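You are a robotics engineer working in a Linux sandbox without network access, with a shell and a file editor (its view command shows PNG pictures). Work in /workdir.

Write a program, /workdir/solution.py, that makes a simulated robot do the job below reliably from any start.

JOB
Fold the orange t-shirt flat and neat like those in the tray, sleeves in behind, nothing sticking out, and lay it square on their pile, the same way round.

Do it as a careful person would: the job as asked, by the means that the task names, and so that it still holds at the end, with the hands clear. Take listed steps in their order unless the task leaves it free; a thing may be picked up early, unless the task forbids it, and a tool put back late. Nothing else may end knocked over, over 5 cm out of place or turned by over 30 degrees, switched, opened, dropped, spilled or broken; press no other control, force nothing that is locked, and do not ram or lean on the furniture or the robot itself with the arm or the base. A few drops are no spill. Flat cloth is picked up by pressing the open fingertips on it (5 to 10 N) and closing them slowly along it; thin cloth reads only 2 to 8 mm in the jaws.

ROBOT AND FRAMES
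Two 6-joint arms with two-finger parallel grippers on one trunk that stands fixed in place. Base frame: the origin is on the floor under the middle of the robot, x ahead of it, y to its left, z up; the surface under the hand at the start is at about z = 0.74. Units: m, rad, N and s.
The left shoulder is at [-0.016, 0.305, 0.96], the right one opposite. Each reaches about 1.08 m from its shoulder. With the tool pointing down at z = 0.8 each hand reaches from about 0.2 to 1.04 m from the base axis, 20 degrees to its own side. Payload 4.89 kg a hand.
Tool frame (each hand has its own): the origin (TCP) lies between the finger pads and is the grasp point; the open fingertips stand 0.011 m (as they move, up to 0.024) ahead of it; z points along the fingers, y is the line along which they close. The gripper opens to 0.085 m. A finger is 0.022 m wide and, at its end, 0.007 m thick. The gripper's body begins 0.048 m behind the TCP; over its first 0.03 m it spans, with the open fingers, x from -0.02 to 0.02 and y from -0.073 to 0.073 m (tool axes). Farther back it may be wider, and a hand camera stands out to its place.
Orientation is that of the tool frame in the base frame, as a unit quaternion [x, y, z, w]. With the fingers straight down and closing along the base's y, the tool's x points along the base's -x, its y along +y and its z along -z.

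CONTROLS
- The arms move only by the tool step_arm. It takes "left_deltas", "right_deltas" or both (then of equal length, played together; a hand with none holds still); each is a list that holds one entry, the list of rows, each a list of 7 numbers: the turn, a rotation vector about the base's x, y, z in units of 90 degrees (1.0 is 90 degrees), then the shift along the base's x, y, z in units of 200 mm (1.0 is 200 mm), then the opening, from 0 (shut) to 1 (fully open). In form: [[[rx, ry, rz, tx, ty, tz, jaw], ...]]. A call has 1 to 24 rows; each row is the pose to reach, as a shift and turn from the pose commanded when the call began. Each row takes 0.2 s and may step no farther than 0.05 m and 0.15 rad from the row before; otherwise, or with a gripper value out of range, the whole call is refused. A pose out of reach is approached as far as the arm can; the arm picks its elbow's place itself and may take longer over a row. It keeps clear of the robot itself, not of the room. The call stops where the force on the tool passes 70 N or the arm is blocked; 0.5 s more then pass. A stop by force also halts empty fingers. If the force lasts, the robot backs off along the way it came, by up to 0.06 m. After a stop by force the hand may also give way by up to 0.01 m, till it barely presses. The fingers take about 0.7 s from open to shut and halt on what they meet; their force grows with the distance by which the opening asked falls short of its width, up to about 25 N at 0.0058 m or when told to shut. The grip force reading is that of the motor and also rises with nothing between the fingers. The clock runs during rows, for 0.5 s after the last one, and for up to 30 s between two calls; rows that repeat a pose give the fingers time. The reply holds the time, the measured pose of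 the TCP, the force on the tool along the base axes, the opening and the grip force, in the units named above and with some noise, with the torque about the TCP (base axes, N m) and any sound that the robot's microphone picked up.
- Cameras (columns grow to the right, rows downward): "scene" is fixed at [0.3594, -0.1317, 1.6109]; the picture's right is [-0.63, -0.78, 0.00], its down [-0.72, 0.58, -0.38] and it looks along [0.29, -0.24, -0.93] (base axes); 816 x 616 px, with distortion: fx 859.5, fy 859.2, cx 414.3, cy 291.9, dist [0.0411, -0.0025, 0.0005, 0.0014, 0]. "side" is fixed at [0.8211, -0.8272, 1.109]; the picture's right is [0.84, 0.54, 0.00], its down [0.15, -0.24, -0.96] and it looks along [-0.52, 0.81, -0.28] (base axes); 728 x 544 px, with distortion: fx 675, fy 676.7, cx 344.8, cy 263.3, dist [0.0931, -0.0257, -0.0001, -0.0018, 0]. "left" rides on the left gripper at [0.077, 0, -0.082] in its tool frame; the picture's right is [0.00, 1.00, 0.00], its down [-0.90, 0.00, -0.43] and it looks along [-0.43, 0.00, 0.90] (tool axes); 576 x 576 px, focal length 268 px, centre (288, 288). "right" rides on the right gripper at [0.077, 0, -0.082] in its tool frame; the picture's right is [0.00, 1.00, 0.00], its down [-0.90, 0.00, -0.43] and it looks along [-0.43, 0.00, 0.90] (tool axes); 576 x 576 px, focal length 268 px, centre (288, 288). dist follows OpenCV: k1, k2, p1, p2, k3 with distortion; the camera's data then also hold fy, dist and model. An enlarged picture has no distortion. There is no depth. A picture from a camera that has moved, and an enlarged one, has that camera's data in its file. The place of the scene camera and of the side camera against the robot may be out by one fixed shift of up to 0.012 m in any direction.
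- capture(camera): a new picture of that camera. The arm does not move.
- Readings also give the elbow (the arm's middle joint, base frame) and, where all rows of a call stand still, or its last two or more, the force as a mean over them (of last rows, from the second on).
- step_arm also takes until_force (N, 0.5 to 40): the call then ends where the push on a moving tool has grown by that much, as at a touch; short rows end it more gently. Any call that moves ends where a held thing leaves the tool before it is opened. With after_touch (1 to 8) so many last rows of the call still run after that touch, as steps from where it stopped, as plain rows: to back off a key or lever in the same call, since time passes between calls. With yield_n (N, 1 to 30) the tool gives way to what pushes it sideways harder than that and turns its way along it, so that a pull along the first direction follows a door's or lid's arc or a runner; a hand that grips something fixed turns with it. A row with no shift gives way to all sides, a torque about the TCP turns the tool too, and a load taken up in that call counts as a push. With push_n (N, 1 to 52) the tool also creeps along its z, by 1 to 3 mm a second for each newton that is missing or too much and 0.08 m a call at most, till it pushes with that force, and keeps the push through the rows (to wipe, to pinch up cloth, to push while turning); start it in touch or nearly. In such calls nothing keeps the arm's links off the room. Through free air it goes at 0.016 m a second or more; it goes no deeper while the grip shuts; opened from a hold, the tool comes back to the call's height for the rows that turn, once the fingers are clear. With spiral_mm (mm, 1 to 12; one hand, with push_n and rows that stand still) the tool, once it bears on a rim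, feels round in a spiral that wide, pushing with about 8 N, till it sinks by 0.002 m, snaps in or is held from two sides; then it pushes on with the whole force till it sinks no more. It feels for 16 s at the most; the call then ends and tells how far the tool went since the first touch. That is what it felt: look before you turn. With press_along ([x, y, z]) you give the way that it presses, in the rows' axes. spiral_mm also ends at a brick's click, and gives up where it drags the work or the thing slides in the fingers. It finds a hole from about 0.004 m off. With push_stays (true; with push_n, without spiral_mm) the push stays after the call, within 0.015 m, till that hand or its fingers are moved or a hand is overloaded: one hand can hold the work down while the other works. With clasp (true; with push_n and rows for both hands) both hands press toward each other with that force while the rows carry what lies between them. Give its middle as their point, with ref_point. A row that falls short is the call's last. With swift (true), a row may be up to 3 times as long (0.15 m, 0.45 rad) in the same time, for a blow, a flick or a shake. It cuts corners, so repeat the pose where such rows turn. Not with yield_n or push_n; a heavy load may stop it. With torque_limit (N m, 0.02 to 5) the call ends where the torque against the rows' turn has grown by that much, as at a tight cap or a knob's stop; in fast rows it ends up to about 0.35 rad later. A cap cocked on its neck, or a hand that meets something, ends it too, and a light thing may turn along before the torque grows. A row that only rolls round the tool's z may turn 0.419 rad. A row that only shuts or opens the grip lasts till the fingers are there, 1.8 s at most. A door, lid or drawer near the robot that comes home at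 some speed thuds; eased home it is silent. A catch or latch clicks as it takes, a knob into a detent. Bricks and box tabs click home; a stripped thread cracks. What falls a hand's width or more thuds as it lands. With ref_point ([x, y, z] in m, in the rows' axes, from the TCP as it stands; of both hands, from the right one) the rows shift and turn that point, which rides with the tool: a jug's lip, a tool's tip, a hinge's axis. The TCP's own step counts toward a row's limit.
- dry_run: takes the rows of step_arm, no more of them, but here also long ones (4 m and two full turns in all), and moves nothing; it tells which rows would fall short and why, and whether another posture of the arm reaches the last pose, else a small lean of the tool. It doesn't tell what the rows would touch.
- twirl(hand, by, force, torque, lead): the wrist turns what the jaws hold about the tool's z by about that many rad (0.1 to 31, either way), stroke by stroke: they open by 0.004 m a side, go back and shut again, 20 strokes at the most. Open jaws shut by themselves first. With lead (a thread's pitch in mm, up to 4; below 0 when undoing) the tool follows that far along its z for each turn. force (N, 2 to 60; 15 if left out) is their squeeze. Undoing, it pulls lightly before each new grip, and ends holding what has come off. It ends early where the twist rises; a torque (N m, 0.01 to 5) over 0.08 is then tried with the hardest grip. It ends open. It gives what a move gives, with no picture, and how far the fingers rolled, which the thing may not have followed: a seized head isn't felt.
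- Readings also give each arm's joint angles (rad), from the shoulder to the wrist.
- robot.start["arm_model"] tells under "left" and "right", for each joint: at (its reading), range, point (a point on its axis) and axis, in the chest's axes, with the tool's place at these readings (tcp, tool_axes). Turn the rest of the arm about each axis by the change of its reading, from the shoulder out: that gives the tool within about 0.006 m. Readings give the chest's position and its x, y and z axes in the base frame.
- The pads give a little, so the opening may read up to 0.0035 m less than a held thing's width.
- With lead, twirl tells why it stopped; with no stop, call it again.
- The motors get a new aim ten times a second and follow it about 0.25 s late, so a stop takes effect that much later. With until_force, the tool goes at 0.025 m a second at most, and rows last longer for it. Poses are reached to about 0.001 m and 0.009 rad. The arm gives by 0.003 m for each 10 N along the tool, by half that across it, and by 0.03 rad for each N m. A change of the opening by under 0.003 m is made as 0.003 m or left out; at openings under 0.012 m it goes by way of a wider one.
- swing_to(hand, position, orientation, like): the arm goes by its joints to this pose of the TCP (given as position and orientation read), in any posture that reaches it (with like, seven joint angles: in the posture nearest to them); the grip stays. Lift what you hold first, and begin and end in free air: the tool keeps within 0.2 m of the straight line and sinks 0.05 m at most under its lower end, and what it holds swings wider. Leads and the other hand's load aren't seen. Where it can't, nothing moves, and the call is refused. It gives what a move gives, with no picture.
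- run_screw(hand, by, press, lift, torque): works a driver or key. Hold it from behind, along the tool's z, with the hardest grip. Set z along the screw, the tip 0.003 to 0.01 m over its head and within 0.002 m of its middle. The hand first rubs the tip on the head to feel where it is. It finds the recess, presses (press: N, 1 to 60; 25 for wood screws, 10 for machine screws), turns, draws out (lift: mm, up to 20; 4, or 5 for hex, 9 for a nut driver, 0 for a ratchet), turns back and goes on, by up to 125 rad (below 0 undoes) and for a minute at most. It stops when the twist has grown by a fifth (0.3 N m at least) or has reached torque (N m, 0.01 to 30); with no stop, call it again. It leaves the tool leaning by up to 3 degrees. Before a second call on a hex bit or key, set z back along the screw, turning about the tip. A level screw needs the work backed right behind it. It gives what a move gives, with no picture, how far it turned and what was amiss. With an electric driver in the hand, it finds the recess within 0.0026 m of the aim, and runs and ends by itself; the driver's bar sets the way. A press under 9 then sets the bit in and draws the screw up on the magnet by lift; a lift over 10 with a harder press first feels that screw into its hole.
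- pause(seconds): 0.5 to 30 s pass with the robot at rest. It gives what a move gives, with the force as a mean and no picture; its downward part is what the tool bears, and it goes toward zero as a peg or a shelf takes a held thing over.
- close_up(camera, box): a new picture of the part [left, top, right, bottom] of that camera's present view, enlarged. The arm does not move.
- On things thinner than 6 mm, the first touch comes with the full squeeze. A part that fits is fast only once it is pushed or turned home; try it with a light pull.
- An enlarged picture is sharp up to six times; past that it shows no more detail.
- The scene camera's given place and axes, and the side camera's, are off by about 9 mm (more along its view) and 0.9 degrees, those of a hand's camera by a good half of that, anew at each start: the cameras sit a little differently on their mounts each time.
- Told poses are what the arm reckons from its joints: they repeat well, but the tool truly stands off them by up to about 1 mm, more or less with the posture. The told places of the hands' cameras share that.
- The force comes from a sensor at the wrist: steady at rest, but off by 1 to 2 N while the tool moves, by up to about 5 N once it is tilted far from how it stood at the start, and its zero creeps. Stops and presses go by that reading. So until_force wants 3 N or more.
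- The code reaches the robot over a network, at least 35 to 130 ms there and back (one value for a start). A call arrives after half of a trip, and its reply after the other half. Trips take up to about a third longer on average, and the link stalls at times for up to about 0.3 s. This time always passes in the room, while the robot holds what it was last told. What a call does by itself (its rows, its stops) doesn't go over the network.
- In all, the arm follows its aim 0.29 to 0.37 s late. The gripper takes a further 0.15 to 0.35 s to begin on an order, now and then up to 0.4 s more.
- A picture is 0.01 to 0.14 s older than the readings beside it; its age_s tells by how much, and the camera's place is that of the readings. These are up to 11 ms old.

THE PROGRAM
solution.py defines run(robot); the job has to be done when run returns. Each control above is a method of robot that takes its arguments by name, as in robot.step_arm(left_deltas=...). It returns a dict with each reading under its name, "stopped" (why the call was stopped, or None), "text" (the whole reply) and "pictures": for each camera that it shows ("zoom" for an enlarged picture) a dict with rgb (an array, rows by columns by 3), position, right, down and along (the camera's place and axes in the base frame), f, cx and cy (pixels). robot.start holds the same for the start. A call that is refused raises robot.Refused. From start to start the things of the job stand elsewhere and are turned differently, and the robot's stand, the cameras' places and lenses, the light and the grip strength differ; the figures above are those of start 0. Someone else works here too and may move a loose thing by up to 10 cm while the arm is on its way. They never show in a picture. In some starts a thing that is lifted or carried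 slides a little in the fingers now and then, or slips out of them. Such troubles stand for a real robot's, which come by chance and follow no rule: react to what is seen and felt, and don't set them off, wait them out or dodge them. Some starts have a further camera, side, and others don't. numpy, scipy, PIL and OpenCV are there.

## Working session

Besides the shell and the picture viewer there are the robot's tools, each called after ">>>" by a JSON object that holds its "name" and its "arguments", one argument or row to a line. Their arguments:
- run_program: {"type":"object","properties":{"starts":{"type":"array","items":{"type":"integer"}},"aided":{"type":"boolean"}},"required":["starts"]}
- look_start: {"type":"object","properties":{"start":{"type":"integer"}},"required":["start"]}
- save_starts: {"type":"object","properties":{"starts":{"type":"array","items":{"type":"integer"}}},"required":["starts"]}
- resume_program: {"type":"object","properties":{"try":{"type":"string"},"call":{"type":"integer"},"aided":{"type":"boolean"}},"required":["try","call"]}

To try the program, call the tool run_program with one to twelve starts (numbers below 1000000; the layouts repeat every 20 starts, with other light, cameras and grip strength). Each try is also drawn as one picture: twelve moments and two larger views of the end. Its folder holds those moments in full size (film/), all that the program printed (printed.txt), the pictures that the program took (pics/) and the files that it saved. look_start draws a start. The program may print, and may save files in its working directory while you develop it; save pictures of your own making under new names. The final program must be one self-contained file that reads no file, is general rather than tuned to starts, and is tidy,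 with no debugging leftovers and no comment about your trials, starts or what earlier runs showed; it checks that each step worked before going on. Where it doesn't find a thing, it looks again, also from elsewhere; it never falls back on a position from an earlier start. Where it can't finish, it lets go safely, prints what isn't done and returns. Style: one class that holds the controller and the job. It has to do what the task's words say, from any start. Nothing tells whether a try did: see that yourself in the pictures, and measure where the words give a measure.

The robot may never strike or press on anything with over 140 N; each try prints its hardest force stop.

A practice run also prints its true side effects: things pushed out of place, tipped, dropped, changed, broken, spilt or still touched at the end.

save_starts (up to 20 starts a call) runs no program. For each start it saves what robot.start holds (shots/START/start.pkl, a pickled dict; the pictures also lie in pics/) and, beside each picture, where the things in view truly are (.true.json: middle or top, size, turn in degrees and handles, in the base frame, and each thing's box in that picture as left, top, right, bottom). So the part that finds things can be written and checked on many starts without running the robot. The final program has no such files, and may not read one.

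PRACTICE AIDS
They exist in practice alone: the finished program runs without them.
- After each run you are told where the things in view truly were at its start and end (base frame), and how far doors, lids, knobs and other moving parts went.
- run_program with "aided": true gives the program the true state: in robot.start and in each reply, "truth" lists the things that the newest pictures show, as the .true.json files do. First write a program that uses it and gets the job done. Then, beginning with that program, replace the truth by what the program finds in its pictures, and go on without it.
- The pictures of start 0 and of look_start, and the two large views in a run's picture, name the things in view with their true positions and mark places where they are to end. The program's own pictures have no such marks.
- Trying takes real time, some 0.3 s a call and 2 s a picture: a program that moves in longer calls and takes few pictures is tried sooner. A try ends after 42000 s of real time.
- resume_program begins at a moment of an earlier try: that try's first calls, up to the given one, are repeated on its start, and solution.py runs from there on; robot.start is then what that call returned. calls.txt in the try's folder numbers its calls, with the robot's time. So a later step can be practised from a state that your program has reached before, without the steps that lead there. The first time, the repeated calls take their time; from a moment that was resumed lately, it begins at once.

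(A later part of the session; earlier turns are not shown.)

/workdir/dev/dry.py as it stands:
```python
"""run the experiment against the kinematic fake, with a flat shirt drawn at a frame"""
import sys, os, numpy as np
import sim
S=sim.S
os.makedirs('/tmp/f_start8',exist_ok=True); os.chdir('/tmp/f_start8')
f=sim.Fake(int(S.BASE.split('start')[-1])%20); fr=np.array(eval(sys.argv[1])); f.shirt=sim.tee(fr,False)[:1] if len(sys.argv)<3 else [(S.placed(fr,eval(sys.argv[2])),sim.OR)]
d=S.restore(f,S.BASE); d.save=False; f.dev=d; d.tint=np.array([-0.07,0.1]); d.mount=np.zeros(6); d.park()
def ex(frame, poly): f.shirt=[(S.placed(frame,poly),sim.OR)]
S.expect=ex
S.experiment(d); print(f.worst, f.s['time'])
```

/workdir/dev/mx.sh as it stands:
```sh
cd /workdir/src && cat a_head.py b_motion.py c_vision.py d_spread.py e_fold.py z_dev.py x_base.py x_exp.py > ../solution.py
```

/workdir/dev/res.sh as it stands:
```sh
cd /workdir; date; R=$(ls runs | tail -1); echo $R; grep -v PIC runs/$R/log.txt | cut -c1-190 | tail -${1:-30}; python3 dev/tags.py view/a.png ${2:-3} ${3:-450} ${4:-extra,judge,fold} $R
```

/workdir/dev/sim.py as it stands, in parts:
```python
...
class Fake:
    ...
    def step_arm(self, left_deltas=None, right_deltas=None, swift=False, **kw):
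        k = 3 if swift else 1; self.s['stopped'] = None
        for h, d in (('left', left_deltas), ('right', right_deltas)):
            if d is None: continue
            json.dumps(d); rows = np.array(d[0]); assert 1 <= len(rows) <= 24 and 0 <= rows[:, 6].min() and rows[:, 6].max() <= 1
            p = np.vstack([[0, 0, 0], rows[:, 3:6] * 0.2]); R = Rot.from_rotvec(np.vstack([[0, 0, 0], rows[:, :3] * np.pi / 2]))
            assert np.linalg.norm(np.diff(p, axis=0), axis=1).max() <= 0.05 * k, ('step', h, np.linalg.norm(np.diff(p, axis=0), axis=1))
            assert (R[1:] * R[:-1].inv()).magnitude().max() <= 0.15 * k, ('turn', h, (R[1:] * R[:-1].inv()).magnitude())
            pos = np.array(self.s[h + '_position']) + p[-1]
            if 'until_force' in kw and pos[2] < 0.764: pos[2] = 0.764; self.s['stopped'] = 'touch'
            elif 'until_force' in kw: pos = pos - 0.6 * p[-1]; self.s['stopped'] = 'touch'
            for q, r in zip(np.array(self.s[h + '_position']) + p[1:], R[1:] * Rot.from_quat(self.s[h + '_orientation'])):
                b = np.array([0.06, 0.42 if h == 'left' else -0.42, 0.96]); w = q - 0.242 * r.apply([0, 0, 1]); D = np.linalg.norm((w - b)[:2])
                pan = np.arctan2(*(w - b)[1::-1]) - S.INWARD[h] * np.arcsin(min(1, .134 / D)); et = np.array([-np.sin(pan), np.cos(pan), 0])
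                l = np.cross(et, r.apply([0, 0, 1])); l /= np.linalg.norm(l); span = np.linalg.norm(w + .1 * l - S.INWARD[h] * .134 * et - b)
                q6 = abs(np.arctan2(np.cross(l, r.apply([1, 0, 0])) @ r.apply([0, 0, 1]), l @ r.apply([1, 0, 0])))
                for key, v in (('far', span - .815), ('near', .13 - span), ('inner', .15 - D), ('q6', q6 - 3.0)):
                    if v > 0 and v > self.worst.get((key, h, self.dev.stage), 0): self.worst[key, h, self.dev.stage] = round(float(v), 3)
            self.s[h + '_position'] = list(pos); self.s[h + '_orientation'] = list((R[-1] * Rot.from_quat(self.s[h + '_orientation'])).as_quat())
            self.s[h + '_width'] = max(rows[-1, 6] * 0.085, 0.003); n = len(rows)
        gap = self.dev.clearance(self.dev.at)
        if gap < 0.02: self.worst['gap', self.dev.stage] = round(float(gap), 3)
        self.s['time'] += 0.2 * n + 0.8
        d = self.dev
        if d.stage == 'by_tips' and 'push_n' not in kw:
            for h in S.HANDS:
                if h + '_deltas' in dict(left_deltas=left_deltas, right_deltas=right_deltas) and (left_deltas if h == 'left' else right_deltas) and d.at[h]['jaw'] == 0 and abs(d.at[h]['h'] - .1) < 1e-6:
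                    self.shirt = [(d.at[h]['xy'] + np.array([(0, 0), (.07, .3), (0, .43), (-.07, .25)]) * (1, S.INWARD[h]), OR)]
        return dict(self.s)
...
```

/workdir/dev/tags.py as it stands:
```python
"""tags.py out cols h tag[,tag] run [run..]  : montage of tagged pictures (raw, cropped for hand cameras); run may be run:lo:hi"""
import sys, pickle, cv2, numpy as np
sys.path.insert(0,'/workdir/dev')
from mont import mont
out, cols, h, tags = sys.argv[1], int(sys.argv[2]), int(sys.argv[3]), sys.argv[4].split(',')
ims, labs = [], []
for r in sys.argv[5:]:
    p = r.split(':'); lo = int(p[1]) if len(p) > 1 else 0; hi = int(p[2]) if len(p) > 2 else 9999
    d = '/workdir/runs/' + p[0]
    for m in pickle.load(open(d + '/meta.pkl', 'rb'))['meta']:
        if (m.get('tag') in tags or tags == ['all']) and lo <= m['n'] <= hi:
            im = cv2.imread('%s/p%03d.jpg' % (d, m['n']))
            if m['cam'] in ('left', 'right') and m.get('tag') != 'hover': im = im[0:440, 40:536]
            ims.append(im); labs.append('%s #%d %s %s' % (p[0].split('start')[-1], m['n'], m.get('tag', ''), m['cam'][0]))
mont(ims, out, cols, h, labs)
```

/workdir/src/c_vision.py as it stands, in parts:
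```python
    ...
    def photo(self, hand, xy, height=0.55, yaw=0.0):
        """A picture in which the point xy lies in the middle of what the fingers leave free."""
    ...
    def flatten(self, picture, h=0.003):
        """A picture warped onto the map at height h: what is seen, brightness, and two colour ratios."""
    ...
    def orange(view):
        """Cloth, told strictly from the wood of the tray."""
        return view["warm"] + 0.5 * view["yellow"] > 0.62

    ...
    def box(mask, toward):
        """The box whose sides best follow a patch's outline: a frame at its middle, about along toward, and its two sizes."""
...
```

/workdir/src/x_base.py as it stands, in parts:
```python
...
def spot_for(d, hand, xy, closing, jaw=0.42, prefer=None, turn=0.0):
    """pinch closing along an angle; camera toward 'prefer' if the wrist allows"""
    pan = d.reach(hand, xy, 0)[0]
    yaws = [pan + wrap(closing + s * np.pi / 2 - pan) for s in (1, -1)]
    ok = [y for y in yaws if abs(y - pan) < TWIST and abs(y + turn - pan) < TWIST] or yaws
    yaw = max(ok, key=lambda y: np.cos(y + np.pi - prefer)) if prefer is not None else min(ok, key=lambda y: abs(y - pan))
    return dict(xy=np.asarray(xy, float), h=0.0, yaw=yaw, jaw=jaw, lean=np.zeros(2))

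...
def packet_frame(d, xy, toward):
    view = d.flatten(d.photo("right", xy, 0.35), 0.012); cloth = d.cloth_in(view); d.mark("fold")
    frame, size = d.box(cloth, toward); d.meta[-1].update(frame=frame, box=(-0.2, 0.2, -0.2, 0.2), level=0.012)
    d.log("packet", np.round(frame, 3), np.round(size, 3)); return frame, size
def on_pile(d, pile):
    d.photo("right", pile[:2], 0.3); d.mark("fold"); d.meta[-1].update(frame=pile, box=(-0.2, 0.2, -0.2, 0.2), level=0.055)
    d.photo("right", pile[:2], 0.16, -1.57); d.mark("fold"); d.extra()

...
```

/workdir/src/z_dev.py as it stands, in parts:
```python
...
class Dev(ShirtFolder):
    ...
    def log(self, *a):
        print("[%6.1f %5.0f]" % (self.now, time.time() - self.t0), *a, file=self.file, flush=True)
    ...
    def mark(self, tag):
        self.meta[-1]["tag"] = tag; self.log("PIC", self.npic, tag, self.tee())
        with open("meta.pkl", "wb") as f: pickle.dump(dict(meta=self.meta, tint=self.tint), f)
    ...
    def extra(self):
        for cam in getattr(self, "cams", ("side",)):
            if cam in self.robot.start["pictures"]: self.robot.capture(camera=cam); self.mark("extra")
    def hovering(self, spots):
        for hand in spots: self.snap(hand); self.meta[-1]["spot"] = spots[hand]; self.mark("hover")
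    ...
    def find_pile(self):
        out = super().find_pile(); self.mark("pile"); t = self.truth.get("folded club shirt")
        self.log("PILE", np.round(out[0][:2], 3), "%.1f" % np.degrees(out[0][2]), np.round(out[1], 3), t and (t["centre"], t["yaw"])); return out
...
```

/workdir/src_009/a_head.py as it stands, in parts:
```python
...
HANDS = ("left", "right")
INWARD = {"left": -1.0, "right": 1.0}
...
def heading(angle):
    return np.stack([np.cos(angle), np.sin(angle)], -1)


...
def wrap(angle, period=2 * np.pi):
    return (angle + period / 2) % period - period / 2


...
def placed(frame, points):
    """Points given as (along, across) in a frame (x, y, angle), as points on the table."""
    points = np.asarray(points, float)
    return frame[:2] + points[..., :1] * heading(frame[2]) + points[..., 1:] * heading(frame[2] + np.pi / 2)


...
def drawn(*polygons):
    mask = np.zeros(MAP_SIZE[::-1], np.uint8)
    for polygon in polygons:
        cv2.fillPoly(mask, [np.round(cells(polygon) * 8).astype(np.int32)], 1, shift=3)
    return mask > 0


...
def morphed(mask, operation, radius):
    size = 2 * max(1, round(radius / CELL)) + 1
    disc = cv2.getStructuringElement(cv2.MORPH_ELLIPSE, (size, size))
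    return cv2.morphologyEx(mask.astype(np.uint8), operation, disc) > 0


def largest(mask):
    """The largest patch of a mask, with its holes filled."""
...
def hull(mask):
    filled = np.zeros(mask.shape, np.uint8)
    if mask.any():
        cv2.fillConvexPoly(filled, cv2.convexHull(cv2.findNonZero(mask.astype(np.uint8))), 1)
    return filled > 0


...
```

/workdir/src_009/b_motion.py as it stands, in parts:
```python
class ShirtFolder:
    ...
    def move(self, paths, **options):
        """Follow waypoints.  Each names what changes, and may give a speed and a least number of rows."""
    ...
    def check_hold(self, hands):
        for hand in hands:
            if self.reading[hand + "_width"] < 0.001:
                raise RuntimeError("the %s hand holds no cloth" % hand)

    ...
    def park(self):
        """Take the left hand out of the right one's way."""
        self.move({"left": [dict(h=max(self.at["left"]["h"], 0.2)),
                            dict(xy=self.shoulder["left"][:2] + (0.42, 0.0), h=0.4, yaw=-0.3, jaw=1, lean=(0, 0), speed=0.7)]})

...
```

>>> {"name": "resume_program", "arguments": {
  "try": "009_start8",
  "call": 166,
  "aided": true
}}

```text
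start 8: the program ran to its end; ended at 308 s after 29 calls; force stops 0; side effects: none; picture: runs/017_start8/film.png
truly, at the start (base frame, m): orange t-shirt middle [0.529, -0.31, 0.775], its own corners (two of the hem, then the upper outer ends) [[0.448, -0.305, 0.742], [0.524, -0.287, 0.741], [0.546, -0.408, 0.741], [0.468, -0.237, 0.743]], the middle of its top edge [0.62, -0.363, 0.741], 17% lying open; folded club shirt middle [0.507, -0.724, 0.776], turned -93.0 degrees; folded club shirt middle [0.505, -0.736, 0.755], turned -96.0 degrees; shirt tray middle [0.506, -0.731, 0.747], turned -95.0 degrees
truly, at the end (base frame, m): orange t-shirt middle [0.485, -0.065, 0.753], its own corners (two of the hem, then the upper outer ends) [[0.437, -0.189, 0.745], [0.559, -0.165, 0.748], [0.474, -0.123, 0.751], [0.514, -0.115, 0.745]], the middle of its top edge [0.495, -0.182, 0.742], 28% lying open
```

```bash
sh /workdir/dev/res.sh 30 4
```

```text
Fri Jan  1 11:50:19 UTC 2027
017_start8
[ 257.2     2]   #1 right_d,swift rows 3 dt 2.4  | r [0.599, -0.3, 1.314] w0.0851 F[-0.3, -1.6, 0.3]
[ 257.2     2] JUDGE frame [ 0.375 -0.369  0.333] spread 0.981 sleeves 0.05 up 0 area 0.1632
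[ 260.0     4]   #3 left_de,right_d,swift rows 9 dt 2.8  | l [0.354, -0.272, 0.904] w0.0358 F[0.3, 0.3, 0.4] | r [0.743, -0.13, 0.918] w0.0358 F[-0.5, -1.2, 0.7]
[ 262.0    10]   #6 left_de,right_d rows 5 dt 2.0  | l [0.355, -0.272, 0.767] w0.0358 F[0.2, -0.2, 0.3] | r [0.744, -0.129, 0.766] w0.0358 F[-0.7, -1.0, 1.5]
[ 265.1    44]   #7 left_de,right_d,push_n,press_a rows 9 dt 3.1  | l [0.356, -0.272, 0.767] w0.0035 F[0.8, -0.8, 6.0] | r [0.744, -0.13, 0.766] w0.0032 F[0.9, -1.0, 8.0]
[ 268.2    76]   #8 left_de,right_d,swift rows 12 dt 3.1  | l [0.568, 0.06, 1.15] w0.0035 F[-0.1, -0.4, -0.3] | r [0.627, -0.362, 1.15] w0.0032 F[-0.7, -0.5, -0.3]
[ 270.5   100]   #9 left_de,right_d rows 8 dt 2.3  | l [0.365, 0.032, 0.956] w0.0035 F[0.3, -0.4, 0.1] | r [0.424, -0.39, 0.956] w0.0032 F[0.1, 0.2, 1.2]
[ 273.4   127]   #11 left_de,right_d rows 6 dt 2.9  | l [0.476, 0.047, 0.858] w0.0035 F[-0.4, -0.3, -0.4] | r [0.536, -0.375, 0.858] w0.0032 F[-1.5, -0.7, -0.6]
[ 283.2   196]   #13 left_de,right_d rows 14 dt 9.8  | l [0.596, 0.065, 0.902] w0.0301 F[-1.5, 0.0, -0.6] | r [0.656, -0.359, 0.901] w0.0291 F[-1.1, -1.5, -0.2]
[ 285.1   198]   #14 left_de,swift rows 5 dt 1.9  | l [0.479, 0.42, 1.163] w0.0851 F[0.0, -0.3, 0.3]
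[ 287.0   199]   #15 right_d,swift rows 6 dt 1.9  | r [0.513, -0.178, 1.214] w0.0851 F[-0.4, -1.4, 0.5]
[ 287.0   201] mid 0.23569210533832194 -0.09198258974914948 0.09891969260690804
[ 289.8   203]   #18 left_de,right_d,swift rows 9 dt 2.8  | l [0.574, -0.164, 0.902] w0.0467 F[-0.1, 0.4, -0.1] | r [0.438, -0.183, 0.903] w0.0474 F[0.0, -0.6, 1.4]
[ 291.7   209]   #21 left_de,right_d rows 5 dt 1.9  | l [0.575, -0.164, 0.769] w0.0467 F[-0.3, -0.2, 0.4] | r [0.438, -0.183, 0.77] w0.0474 F[-0.7, -1.0, 0.6]
[ 294.9   247]   #22 left_de,right_d,push_n,press_a rows 12 dt 3.2  | l [0.574, -0.165, 0.769] w0.0067 F[1.9, -1.2, 8.9] | r [0.439, -0.182, 0.769] w0.0070 F[-0.2, -2.2, 11.7]
[ 298.4   288]   #23 left_de,right_d rows 13 dt 3.5  | l [0.582, -0.211, 1.02] w0.0064 F[-0.1, -0.6, 0.0] | r [0.442, -0.232, 1.02] w0.0064 F[-0.1, -0.2, 1.2]
[ 304.0   343]   #25 left_de,right_d rows 20 dt 5.6  | l [0.542, 0.084, 0.898] w0.0384 F[0.1, 1.0, -1.1] | r [0.402, 0.063, 0.9] w0.0384 F[1.3, 0.5, 0.3]
[ 306.2   344]   #26 left_de,swift rows 8 dt 2.2  | l [0.479, 0.42, 1.164] w0.0851 F[0.1, 0.2, 0.1]
[ 307.8   345]   #27 right_d,swift rows 4 dt 1.6  | r [0.508, -0.058, 1.113] w0.0851 F[-0.3, -0.6, 0.3]
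[ 307.8   346] packet [ 0.488 -0.068 -1.453] [0.237 0.218]
```

View /workdir/view/a.png

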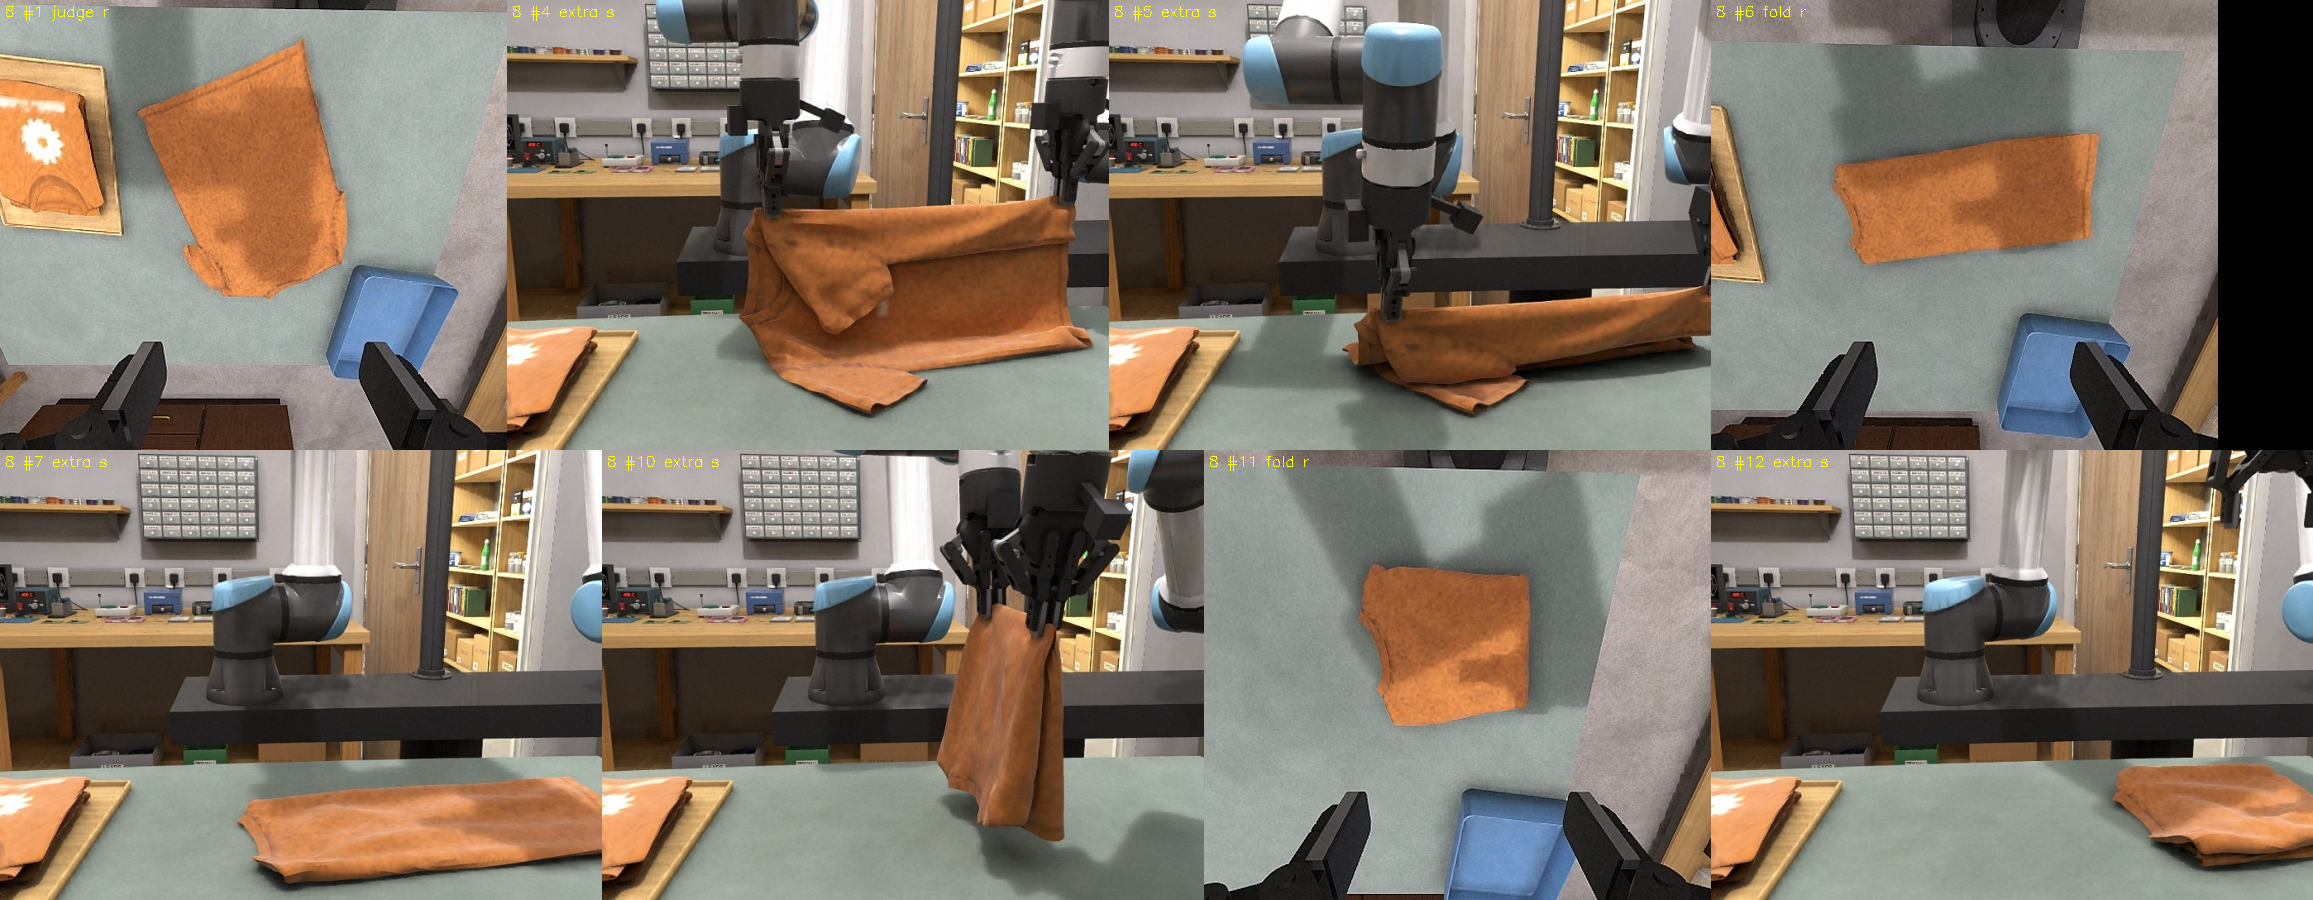

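```bash
cd /workdir
cp src/x_exp.py dev/x017.py; tail -1 runs/017_start8/calls.txt
cat >> src/x_base.py <<'E'

def find_tray(d, xy):
    view = d.flatten(d.photo("right", xy, 0.42), 0.012); d.mark("tray")
    mask = hull(largest(morphed((view["warm"] > 0.1) & (view["yellow"] > 0.17) & (d.edge > -0.01) & drawn(xy + 0.25 * heading(np.arange(0, 6.2, 0.3))), cv2.MORPH_OPEN, 0.006) & ~(d.orange(view) & ~drawn(xy + 0.17 * heading(np.arange(0, 6.2, 0.3))))))
    frame, size = d.box(mask, 0.0); d.log("tray", np.round(frame, 3), np.round(size, 3), d.truth.get("shirt tray", {}).get("centre"), d.truth.get("shirt tray", {}).get("yaw")); return frame, size
def push_tray(d, frame, size, goal, side):
    out = side * (size[1] / 2 + 0.011); away = frame[2] + side * np.pi / 2
    spot = dict(spot_for(d, "right", placed(frame, (0, out + side * 0.025)), frame[2], 1.0, prefer=away), h=0.12)
    d.move({"right": [dict(h=max(d.at["right"]["h"], 0.14)), spot, dict(h=0.02, speed=0.24), dict(h=-0.009, speed=0.08)]})
    d.move({"right": [dict(xy=placed(frame, (0, out - side * 0.01)), speed=0.06), dict(xy=placed(goal, (0, out)), yaw=spot["yaw"] + goal[2] - frame[2], speed=0.12)]})
    d.move({"right": [dict(xy=placed(goal, (0, out + side * 0.015)), speed=0.1), dict(h=0.14, speed=0.24)]})
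def scoop(d, spots, inward, lean=0.6, jaw=0.6, deep=0.018):
    """spots: xy on the edge"""
    def way(hand, share, rise=0.0):
        w = 0.085 * jaw * (1 - share) + 0.008 * share
        low = -0.006 + share * (deep + 0.002)
        return dict(spots[hand], xy=spots[hand]["xy"] + (low + w / 2 * np.cos(lean)) * inward, jaw=jaw * (1 - share), lean=spots[hand]["lean"] - lean * inward,
                    h=rise + (w / 2 + 0.007) * np.sin(lean) + 0.0015 - np.interp(w, (0.025, 0.043, 0.059, 0.085), (0, 0.0016, 0.005, 0.013)) * np.cos(lean))
    d.move({h: [dict(h=max(d.at[h]["h"], 0.14)), way(h, 0, 0.12)] for h in spots}); d.hovering(spots)
    d.move({h: [dict(way(h, 0, 0.03), speed=0.24), dict(way(h, 0), speed=0.08)] for h in spots}); d.extra()
    d.move({h: [dict(way(h, 1), rows=8, speed=0.1), dict(rows=3, speed=0.1)] for h in spots}); d.extra()
    d.check_hold(spots)
E
cat > src/x_exp.py <<'E'

BASE = "009_start8"
def experiment(d):
    home, size = find_tray(d, np.array([0.5, -0.73]))
    push_tray(d, home, size, home + (0, 0.33, 0), -1); expect_tray(0.33)
    tray, size = find_tray(d, home[:2] + (0, 0.33))
    d.tray = drawn(placed(tray, np.array([(1, 1), (1, -1), (-1, -1), (-1, 1)]) * (size / 2 + 0.008)))
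    pile, psize = d.find_pile(); top = 0.046
    frame, packet = packet_frame(d, np.array([0.49, -0.06]), np.radians(-83))
    turn = wrap(pile[2] - frame[2]); A = heading(frame[2]); vs = dict(left=0.068, right=-0.068)
    spots = {x: dict(spot_for(d, x, placed(frame, (-packet[0] / 2, vs[x])), frame[2], prefer=frame[2] - INWARD[x] * np.pi / 2, turn=turn), lean=-0.15 * INWARD[x] * heading(frame[2] + np.pi / 2)) for x in HANDS}
    scoop(d, spots, A)
    def at(f, u, h, fwd=0.0, **k):
        return {x: dict(k, xy=placed(f, (u, vs[x] - 0.002 * INWARD[x])), h=h, yaw=spots[x]["yaw"] + wrap(f[2] - frame[2]),
                        lean=-0.1 * INWARD[x] * heading(f[2] + np.pi / 2) - fwd * heading(f[2])) for x in HANDS}
    def go(*w): d.move({x: [y[x] for y in w] for x in HANDS})
    go(at(frame, -0.08, 0.05, 0.4, speed=0.15), at(frame, 0.05, 0.2, speed=0.2), at(frame, 0.06, 0.26 + top, speed=0.2), at(pile, 0.12, 0.26 + top, speed=0.22)); d.extra()
    u = -packet[0] / 2 + 0.02
    ends = {x: w["xy"] for x, w in at(pile, u, 0).items()}; P = heading(pile[2])
    go(at(pile, 0.12, 0.225 + top, speed=0.2), at(pile, u + 0.04, 0.045 + top, 0.4, speed=0.2), at(pile, u, 0.018 + top, 0.6, speed=0.12)); d.extra()
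    d.move({x: [dict(xy=ends[x] - 0.002 * P, jaw=0.4, h=0.024 + top, rows=3, speed=0.2), dict(xy=ends[x] - 0.004 * P, rows=2, speed=0.2),
                dict(xy=ends[x] - 0.04 * P, h=top + 0.06, speed=0.15), dict(h=0.18, speed=0.24)] for x in HANDS}); d.park()
    on_pile(d, pile)
    push_tray(d, tray, size, home, 1); expect_tray(-0.33)
    find_tray(d, home[:2]); on_pile(d, pile + home - tray)
def expect_tray(dy): pass
E
sed -i 's/^S.expect=ex/S.expect=ex\ndef et(dy): f.tray=f.tray+(0,dy,0)\nS.expect_tray=et/' dev/dry.py
sh dev/mx.sh; cd dev; python3 dry.py "[0.47,0.06,-1.431]" "[(0,-.095),(0,.11),(.24,.11),(.24,-.095)]"; grep -v "#\|PIC" /tmp/f_start8/log.txt | cut -c1-250
```

```text
195 307.9 s capture
{('gap', 'start'): -0.017} 57.20000000000001
[   3.2     0] tray [ 0.505 -0.731 -0.089] [0.319 0.271] None None
[  14.2     0] tray [ 0.505 -0.401 -0.089] [0.319 0.271] None None
[  17.0     0] PILE [ 0.506 -0.401] -5.0 [0.247 0.217] None
[  18.8     0] packet [ 0.493 -0.058 -1.428] [0.238 0.203]
[  53.8     1] tray [ 0.505 -0.731 -0.089] [0.319 0.271] None None
```

```bash
cd /workdir/dev; sed -i "s/if gap < 0.02: self.worst\['gap', self.dev.stage\] = round(float(gap), 3)/if gap < 0.02: self.worst['gap', self.dev.calls + 1] = round(float(gap), 3)/" sim.py; python3 dry.py "[0.47,0.06,-1.431]" "[(0,-.095),(0,.11),(.24,.11),(.24,-.095)]"; grep "#" /tmp/f_start8/log.txt | cut -c1-170 | sed -n 1,22p
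```

```text
{('gap', 15): 0.014, ('gap', 18): 0.014, ('gap', 20): 0.014, ('gap', 24): -0.002, ('gap', 26): -0.017} 57.20000000000001
[   1.8     0]   #1 left_de,swift rows 5 dt 1.8  | l [0.48, 0.42, 1.164] w0.0850 F[0.0, 0.0, 0.0]
[   3.2     0]   #2 right_d,swift rows 3 dt 1.4  | r [0.514, -0.73, 1.184] w0.0850 F[0.0, 0.0, 0.0]
[   6.2     0]   #4 right_d,swift rows 11 dt 3.0  | r [0.49, -0.902, 0.755] w0.0850 F[0.0, 0.0, 0.0]
[  10.4     0]   #5 right_d rows 17 dt 4.2  | r [0.492, -0.547, 0.755] w0.0850 F[0.0, 0.0, 0.0]
[  12.2     0]   #6 right_d rows 5 dt 1.8  | r [0.491, -0.562, 0.904] w0.0850 F[0.0, 0.0, 0.0]
[  14.2     0]   #7 right_d,swift rows 6 dt 2.0  | r [0.519, -0.401, 1.184] w0.0850 F[0.0, 0.0, 0.0]
[  15.6     0]   #9 right_d,swift rows 3 dt 1.4  | r [0.548, -0.401, 1.184] w0.0850 F[0.0, 0.0, 0.0]
[  17.0     0]   #11 right_d,swift rows 3 dt 1.4  | r [0.549, -0.401, 1.184] w0.0850 F[0.0, 0.0, 0.0]
[  18.8     0]   #13 right_d,swift rows 5 dt 1.8  | r [0.512, -0.06, 1.114] w0.0850 F[0.0, 0.0, 0.0]
[  21.4     0]   #15 left_de,right_d,swift rows 9 dt 2.6  | l [0.546, 0.069, 0.896] w0.0510 F[0.0, 0.0, 0.0] | r [0.405, 0.048, 0.896] w0.0510 F[0.0, 0.0, 0.0]
[  23.0     0]   #18 left_de,right_d rows 4 dt 1.6  | l [0.546, 0.069, 0.776] w0.0510 F[0.0, 0.0, 0.0] | r [0.405, 0.048, 0.776] w0.0510 F[0.0, 0.0, 0.0]
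[  26.0     0]   #20 left_de,right_d rows 11 dt 3.0  | l [0.547, 0.066, 0.767] w0.0030 F[0.0, 0.0, 0.0] | r [0.405, 0.046, 0.767] w0.0030 F[0.0, 0.0, 0.0]
[  31.2     0]   #22 left_de,right_d rows 22 dt 5.2  | l [0.626, -0.333, 1.068] w0.0030 F[0.0, 0.0, 0.0] | r [0.619, -0.484, 1.07] w0.0030 F[0.0, 0.0, 0.0]
[  34.2     0]   #24 left_de,right_d rows 11 dt 3.0  | l [0.4, -0.319, 0.823] w0.0030 F[0.0, 0.0, 0.0] | r [0.394, -0.468, 0.826] w0.0030 F[0.0, 0.0, 0.0]
[  36.8     0]   #26 left_de,right_d rows 9 dt 2.6  | l [0.36, -0.316, 0.939] w0.0340 F[0.0, 0.0, 0.0] | r [0.356, -0.466, 0.942] w0.0340 F[0.0, 0.0, 0.0]
[  39.0     1]   #27 left_de,swift rows 7 dt 2.2  | l [0.48, 0.42, 1.164] w0.0850 F[0.0, 0.0, 0.0]
[  41.0     1]   #28 right_d,swift rows 6 dt 2.0  | r [0.534, -0.401, 1.064] w0.0850 F[0.0, 0.0, 0.0]
[  43.0     1]   #30 right_d,swift rows 6 dt 2.0  | r [0.506, -0.446, 0.924] w0.0850 F[0.0, 0.0, 0.0]
[  45.6     1]   #33 right_d,swift rows 9 dt 2.6  | r [0.52, -0.23, 0.755] w0.0850 F[0.0, 0.0, 0.0]
[  49.8     1]   #34 right_d rows 17 dt 4.2  | r [0.518, -0.585, 0.755] w0.0850 F[0.0, 0.0, 0.0]
[  51.6     1]   #35 right_d rows 5 dt 1.8  | r [0.519, -0.57, 0.904] w0.0850 F[0.0, 0.0, 0.0]
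[  53.8     1]   #36 right_d,swift rows 7 dt 2.2  | r [0.519, -0.731, 1.184] w0.0850 F[0.0, 0.0, 0.0]
```

```bash
cd /workdir; sed -i 's/home + (0, 0.33, 0)/home + (0.06, 0.33, 0)/; s/home\[:2\] + (0, 0.33)/home[:2] + (0.06, 0.33)/; s/0.018 + top, 0.6, speed/0.018 + top, 0.45, speed/; s/expect_tray(0.33)/expect_tray((0.06,0.33,0))/; s/expect_tray(-0.33)/expect_tray((-0.06,-0.33,0))/' src/x_exp.py; sed -i 's/f.tray+(0,dy,0)/f.tray+dy/' dev/dry.py; sh dev/mx.sh; cd dev;  python3 dry.py "[0.47,0.06,-1.431]" "[(0,-.095),(0,.11),(.24,.11),(.24,-.095)]"
```

```text
{('gap', 15): 0.014, ('gap', 18): 0.014, ('gap', 20): 0.014} 57.40000000000001
```

>>> {"name": "resume_program", "arguments": {
  "try": "017_start8",
  "call": 195,
  "aided": true
}}

```text
start 8: the program ran to its end; ended at 366 s after 41 calls; force stops 0; side effects: none; picture: runs/018_start8/film.png
truly, at the start (base frame, m): orange t-shirt middle [0.529, -0.31, 0.775], its own corners (two of the hem, then the upper outer ends) [[0.448, -0.305, 0.742], [0.524, -0.287, 0.741], [0.546, -0.408, 0.741], [0.468, -0.237, 0.743]], the middle of its top edge [0.62, -0.363, 0.741], 17% lying open; folded club shirt middle [0.507, -0.724, 0.776], turned -93.0 degrees; folded club shirt middle [0.505, -0.736, 0.755], turned -96.0 degrees; shirt tray middle [0.506, -0.731, 0.747], turned -95.0 degrees
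truly, at the end (base frame, m): orange t-shirt middle [0.505, -0.733, 0.798], its own corners (two of the hem, then the upper outer ends) [[0.624, -0.826, 0.798], [0.625, -0.685, 0.791], [0.551, -0.752, 0.801], [0.576, -0.742, 0.801]], the middle of its top edge [0.618, -0.746, 0.792], 30% lying open; folded club shirt middle [0.508, -0.724, 0.776], turned -94.0 degrees; folded club shirt middle [0.505, -0.736, 0.755], turned -96.0 degrees; shirt tray middle [0.507, -0.731, 0.747], turned -95.0 degrees
```

```bash
sh /workdir/dev/res.sh 40 5 400 extra,fold,tray
```

```text
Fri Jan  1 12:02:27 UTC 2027
018_start8
[ 310.2     2]   #1 right_d,swift rows 7 dt 2.3  | r [0.513, -0.731, 1.183] w0.0851 F[0.2, -1.3, 0.7]
[ 310.2     3] tray [ 0.506 -0.731 -0.081] [0.321 0.272] [0.506, -0.731, 0.747] -95.0
[ 313.3     5]   #3 right_d,swift rows 11 dt 3.1  | r [0.492, -0.902, 0.755] w0.0851 F[-0.3, -1.1, 0.8]
[ 317.4    10]   #4 right_d rows 17 dt 4.1  | r [0.554, -0.547, 0.755] w0.0851 F[-0.4, -3.0, 0.8]
[ 319.1    12]   #5 right_d rows 5 dt 1.7  | r [0.553, -0.562, 0.903] w0.0851 F[0.2, -1.3, 0.9]
[ 321.0    14]   #6 right_d,swift rows 6 dt 1.9  | r [0.58, -0.402, 1.184] w0.0851 F[-0.6, -0.8, 0.7]
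[ 321.0    14] tray [ 0.566 -0.402 -0.085] [0.322 0.272] [0.566, -0.402, 0.747] -95.0
[ 322.5    15]   #8 right_d,swift rows 3 dt 1.5  | r [0.61, -0.403, 1.183] w0.0851 F[0.1, -0.9, 0.9]
[ 323.9    17]   #10 right_d,swift rows 3 dt 1.4  | r [0.611, -0.4, 1.184] w0.0851 F[0.0, -0.8, 1.0]
[ 323.9    18] PILE [ 0.565 -0.398] -6.1 [0.223 0.2  ] ([0.567, -0.395, 0.776], -94.0)
[ 325.7    19]   #12 right_d,swift rows 5 dt 1.8  | r [0.512, -0.06, 1.114] w0.0851 F[-0.2, -1.7, 0.7]
[ 325.7    20] packet [ 0.488 -0.067 -1.458] [0.237 0.219]
[ 328.6    21]   #14 left_de,right_d,swift rows 10 dt 2.9  | l [0.545, 0.057, 0.897] w0.0509 F[-0.3, 1.0, -0.3] | r [0.404, 0.041, 0.896] w0.0512 F[1.7, 0.0, 0.3]
[ 330.3    27]   #17 left_de,right_d rows 4 dt 1.7  | l [0.546, 0.057, 0.776] w0.0509 F[0.1, 0.8, -0.9] | r [0.405, 0.041, 0.777] w0.0512 F[1.8, 0.4, 0.2]
[ 333.3    61]   #19 left_de,right_d rows 11 dt 3.0  | l [0.546, 0.056, 0.769] w0.0083 F[-0.1, 2.4, 3.6] | r [0.404, 0.04, 0.768] w0.0090 F[2.0, 1.1, 4.8]
[ 339.5   129]   #21 left_de,right_d rows 23 dt 6.2  | l [0.682, -0.331, 1.065] w0.0070 F[1.4, 0.8, -0.9] | r [0.676, -0.484, 1.067] w0.0051 F[-0.1, 0.2, 0.4]
[ 342.6   168]   #23 left_de,right_d rows 11 dt 3.1  | l [0.464, -0.315, 0.825] w0.0070 F[2.5, 1.0, 0.3] | r [0.449, -0.459, 0.826] w0.0051 F[0.7, -0.5, 3.7]
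[ 345.5   191]   #25 left_de,right_d rows 9 dt 2.9  | l [0.424, -0.31, 0.941] w0.0346 F[2.2, 1.2, -0.4] | r [0.413, -0.456, 0.942] w0.0346 F[-0.4, -0.5, 0.5]
[ 347.6   193]   #26 left_de,swift rows 7 dt 2.1  | l [0.479, 0.419, 1.164] w0.0851 F[0.1, -0.3, 0.4]
[ 349.7   194]   #27 right_d,swift rows 6 dt 2.1  | r [0.593, -0.398, 1.064] w0.0851 F[-0.3, -0.6, 0.3]
[ 351.7   195]   #29 right_d,swift rows 6 dt 2.0  | r [0.565, -0.444, 0.924] w0.0851 F[0.6, -0.5, 0.2]
[ 354.4   198]   #32 right_d,swift rows 9 dt 2.7  | r [0.58, -0.231, 0.755] w0.0851 F[0.2, -1.4, 1.8]
[ 358.5   222]   #33 right_d rows 17 dt 4.1  | r [0.518, -0.585, 0.755] w0.0851 F[0.7, 2.0, 1.7]
[ 360.3   228]   #34 right_d rows 5 dt 1.8  | r [0.519, -0.57, 0.905] w0.0851 F[-0.3, -0.7, 0.0]
[ 362.4   229]   #35 right_d,swift rows 7 dt 2.1  | r [0.52, -0.731, 1.183] w0.0851 F[-0.9, -0.2, 0.9]
[ 362.4   230] tray [ 0.507 -0.733 -0.092] [0.321 0.275] [0.507, -0.731, 0.747] -95.0
[ 363.9   230]   #37 right_d,swift rows 3 dt 1.5  | r [0.532, -0.728, 1.063] w0.0851 F[-0.2, -0.4, 0.7]
[ 365.9   232]   #39 right_d,swift rows 6 dt 2.0  | r [0.505, -0.772, 0.923] w0.0851 F[-0.8, -0.9, 1.0]
```

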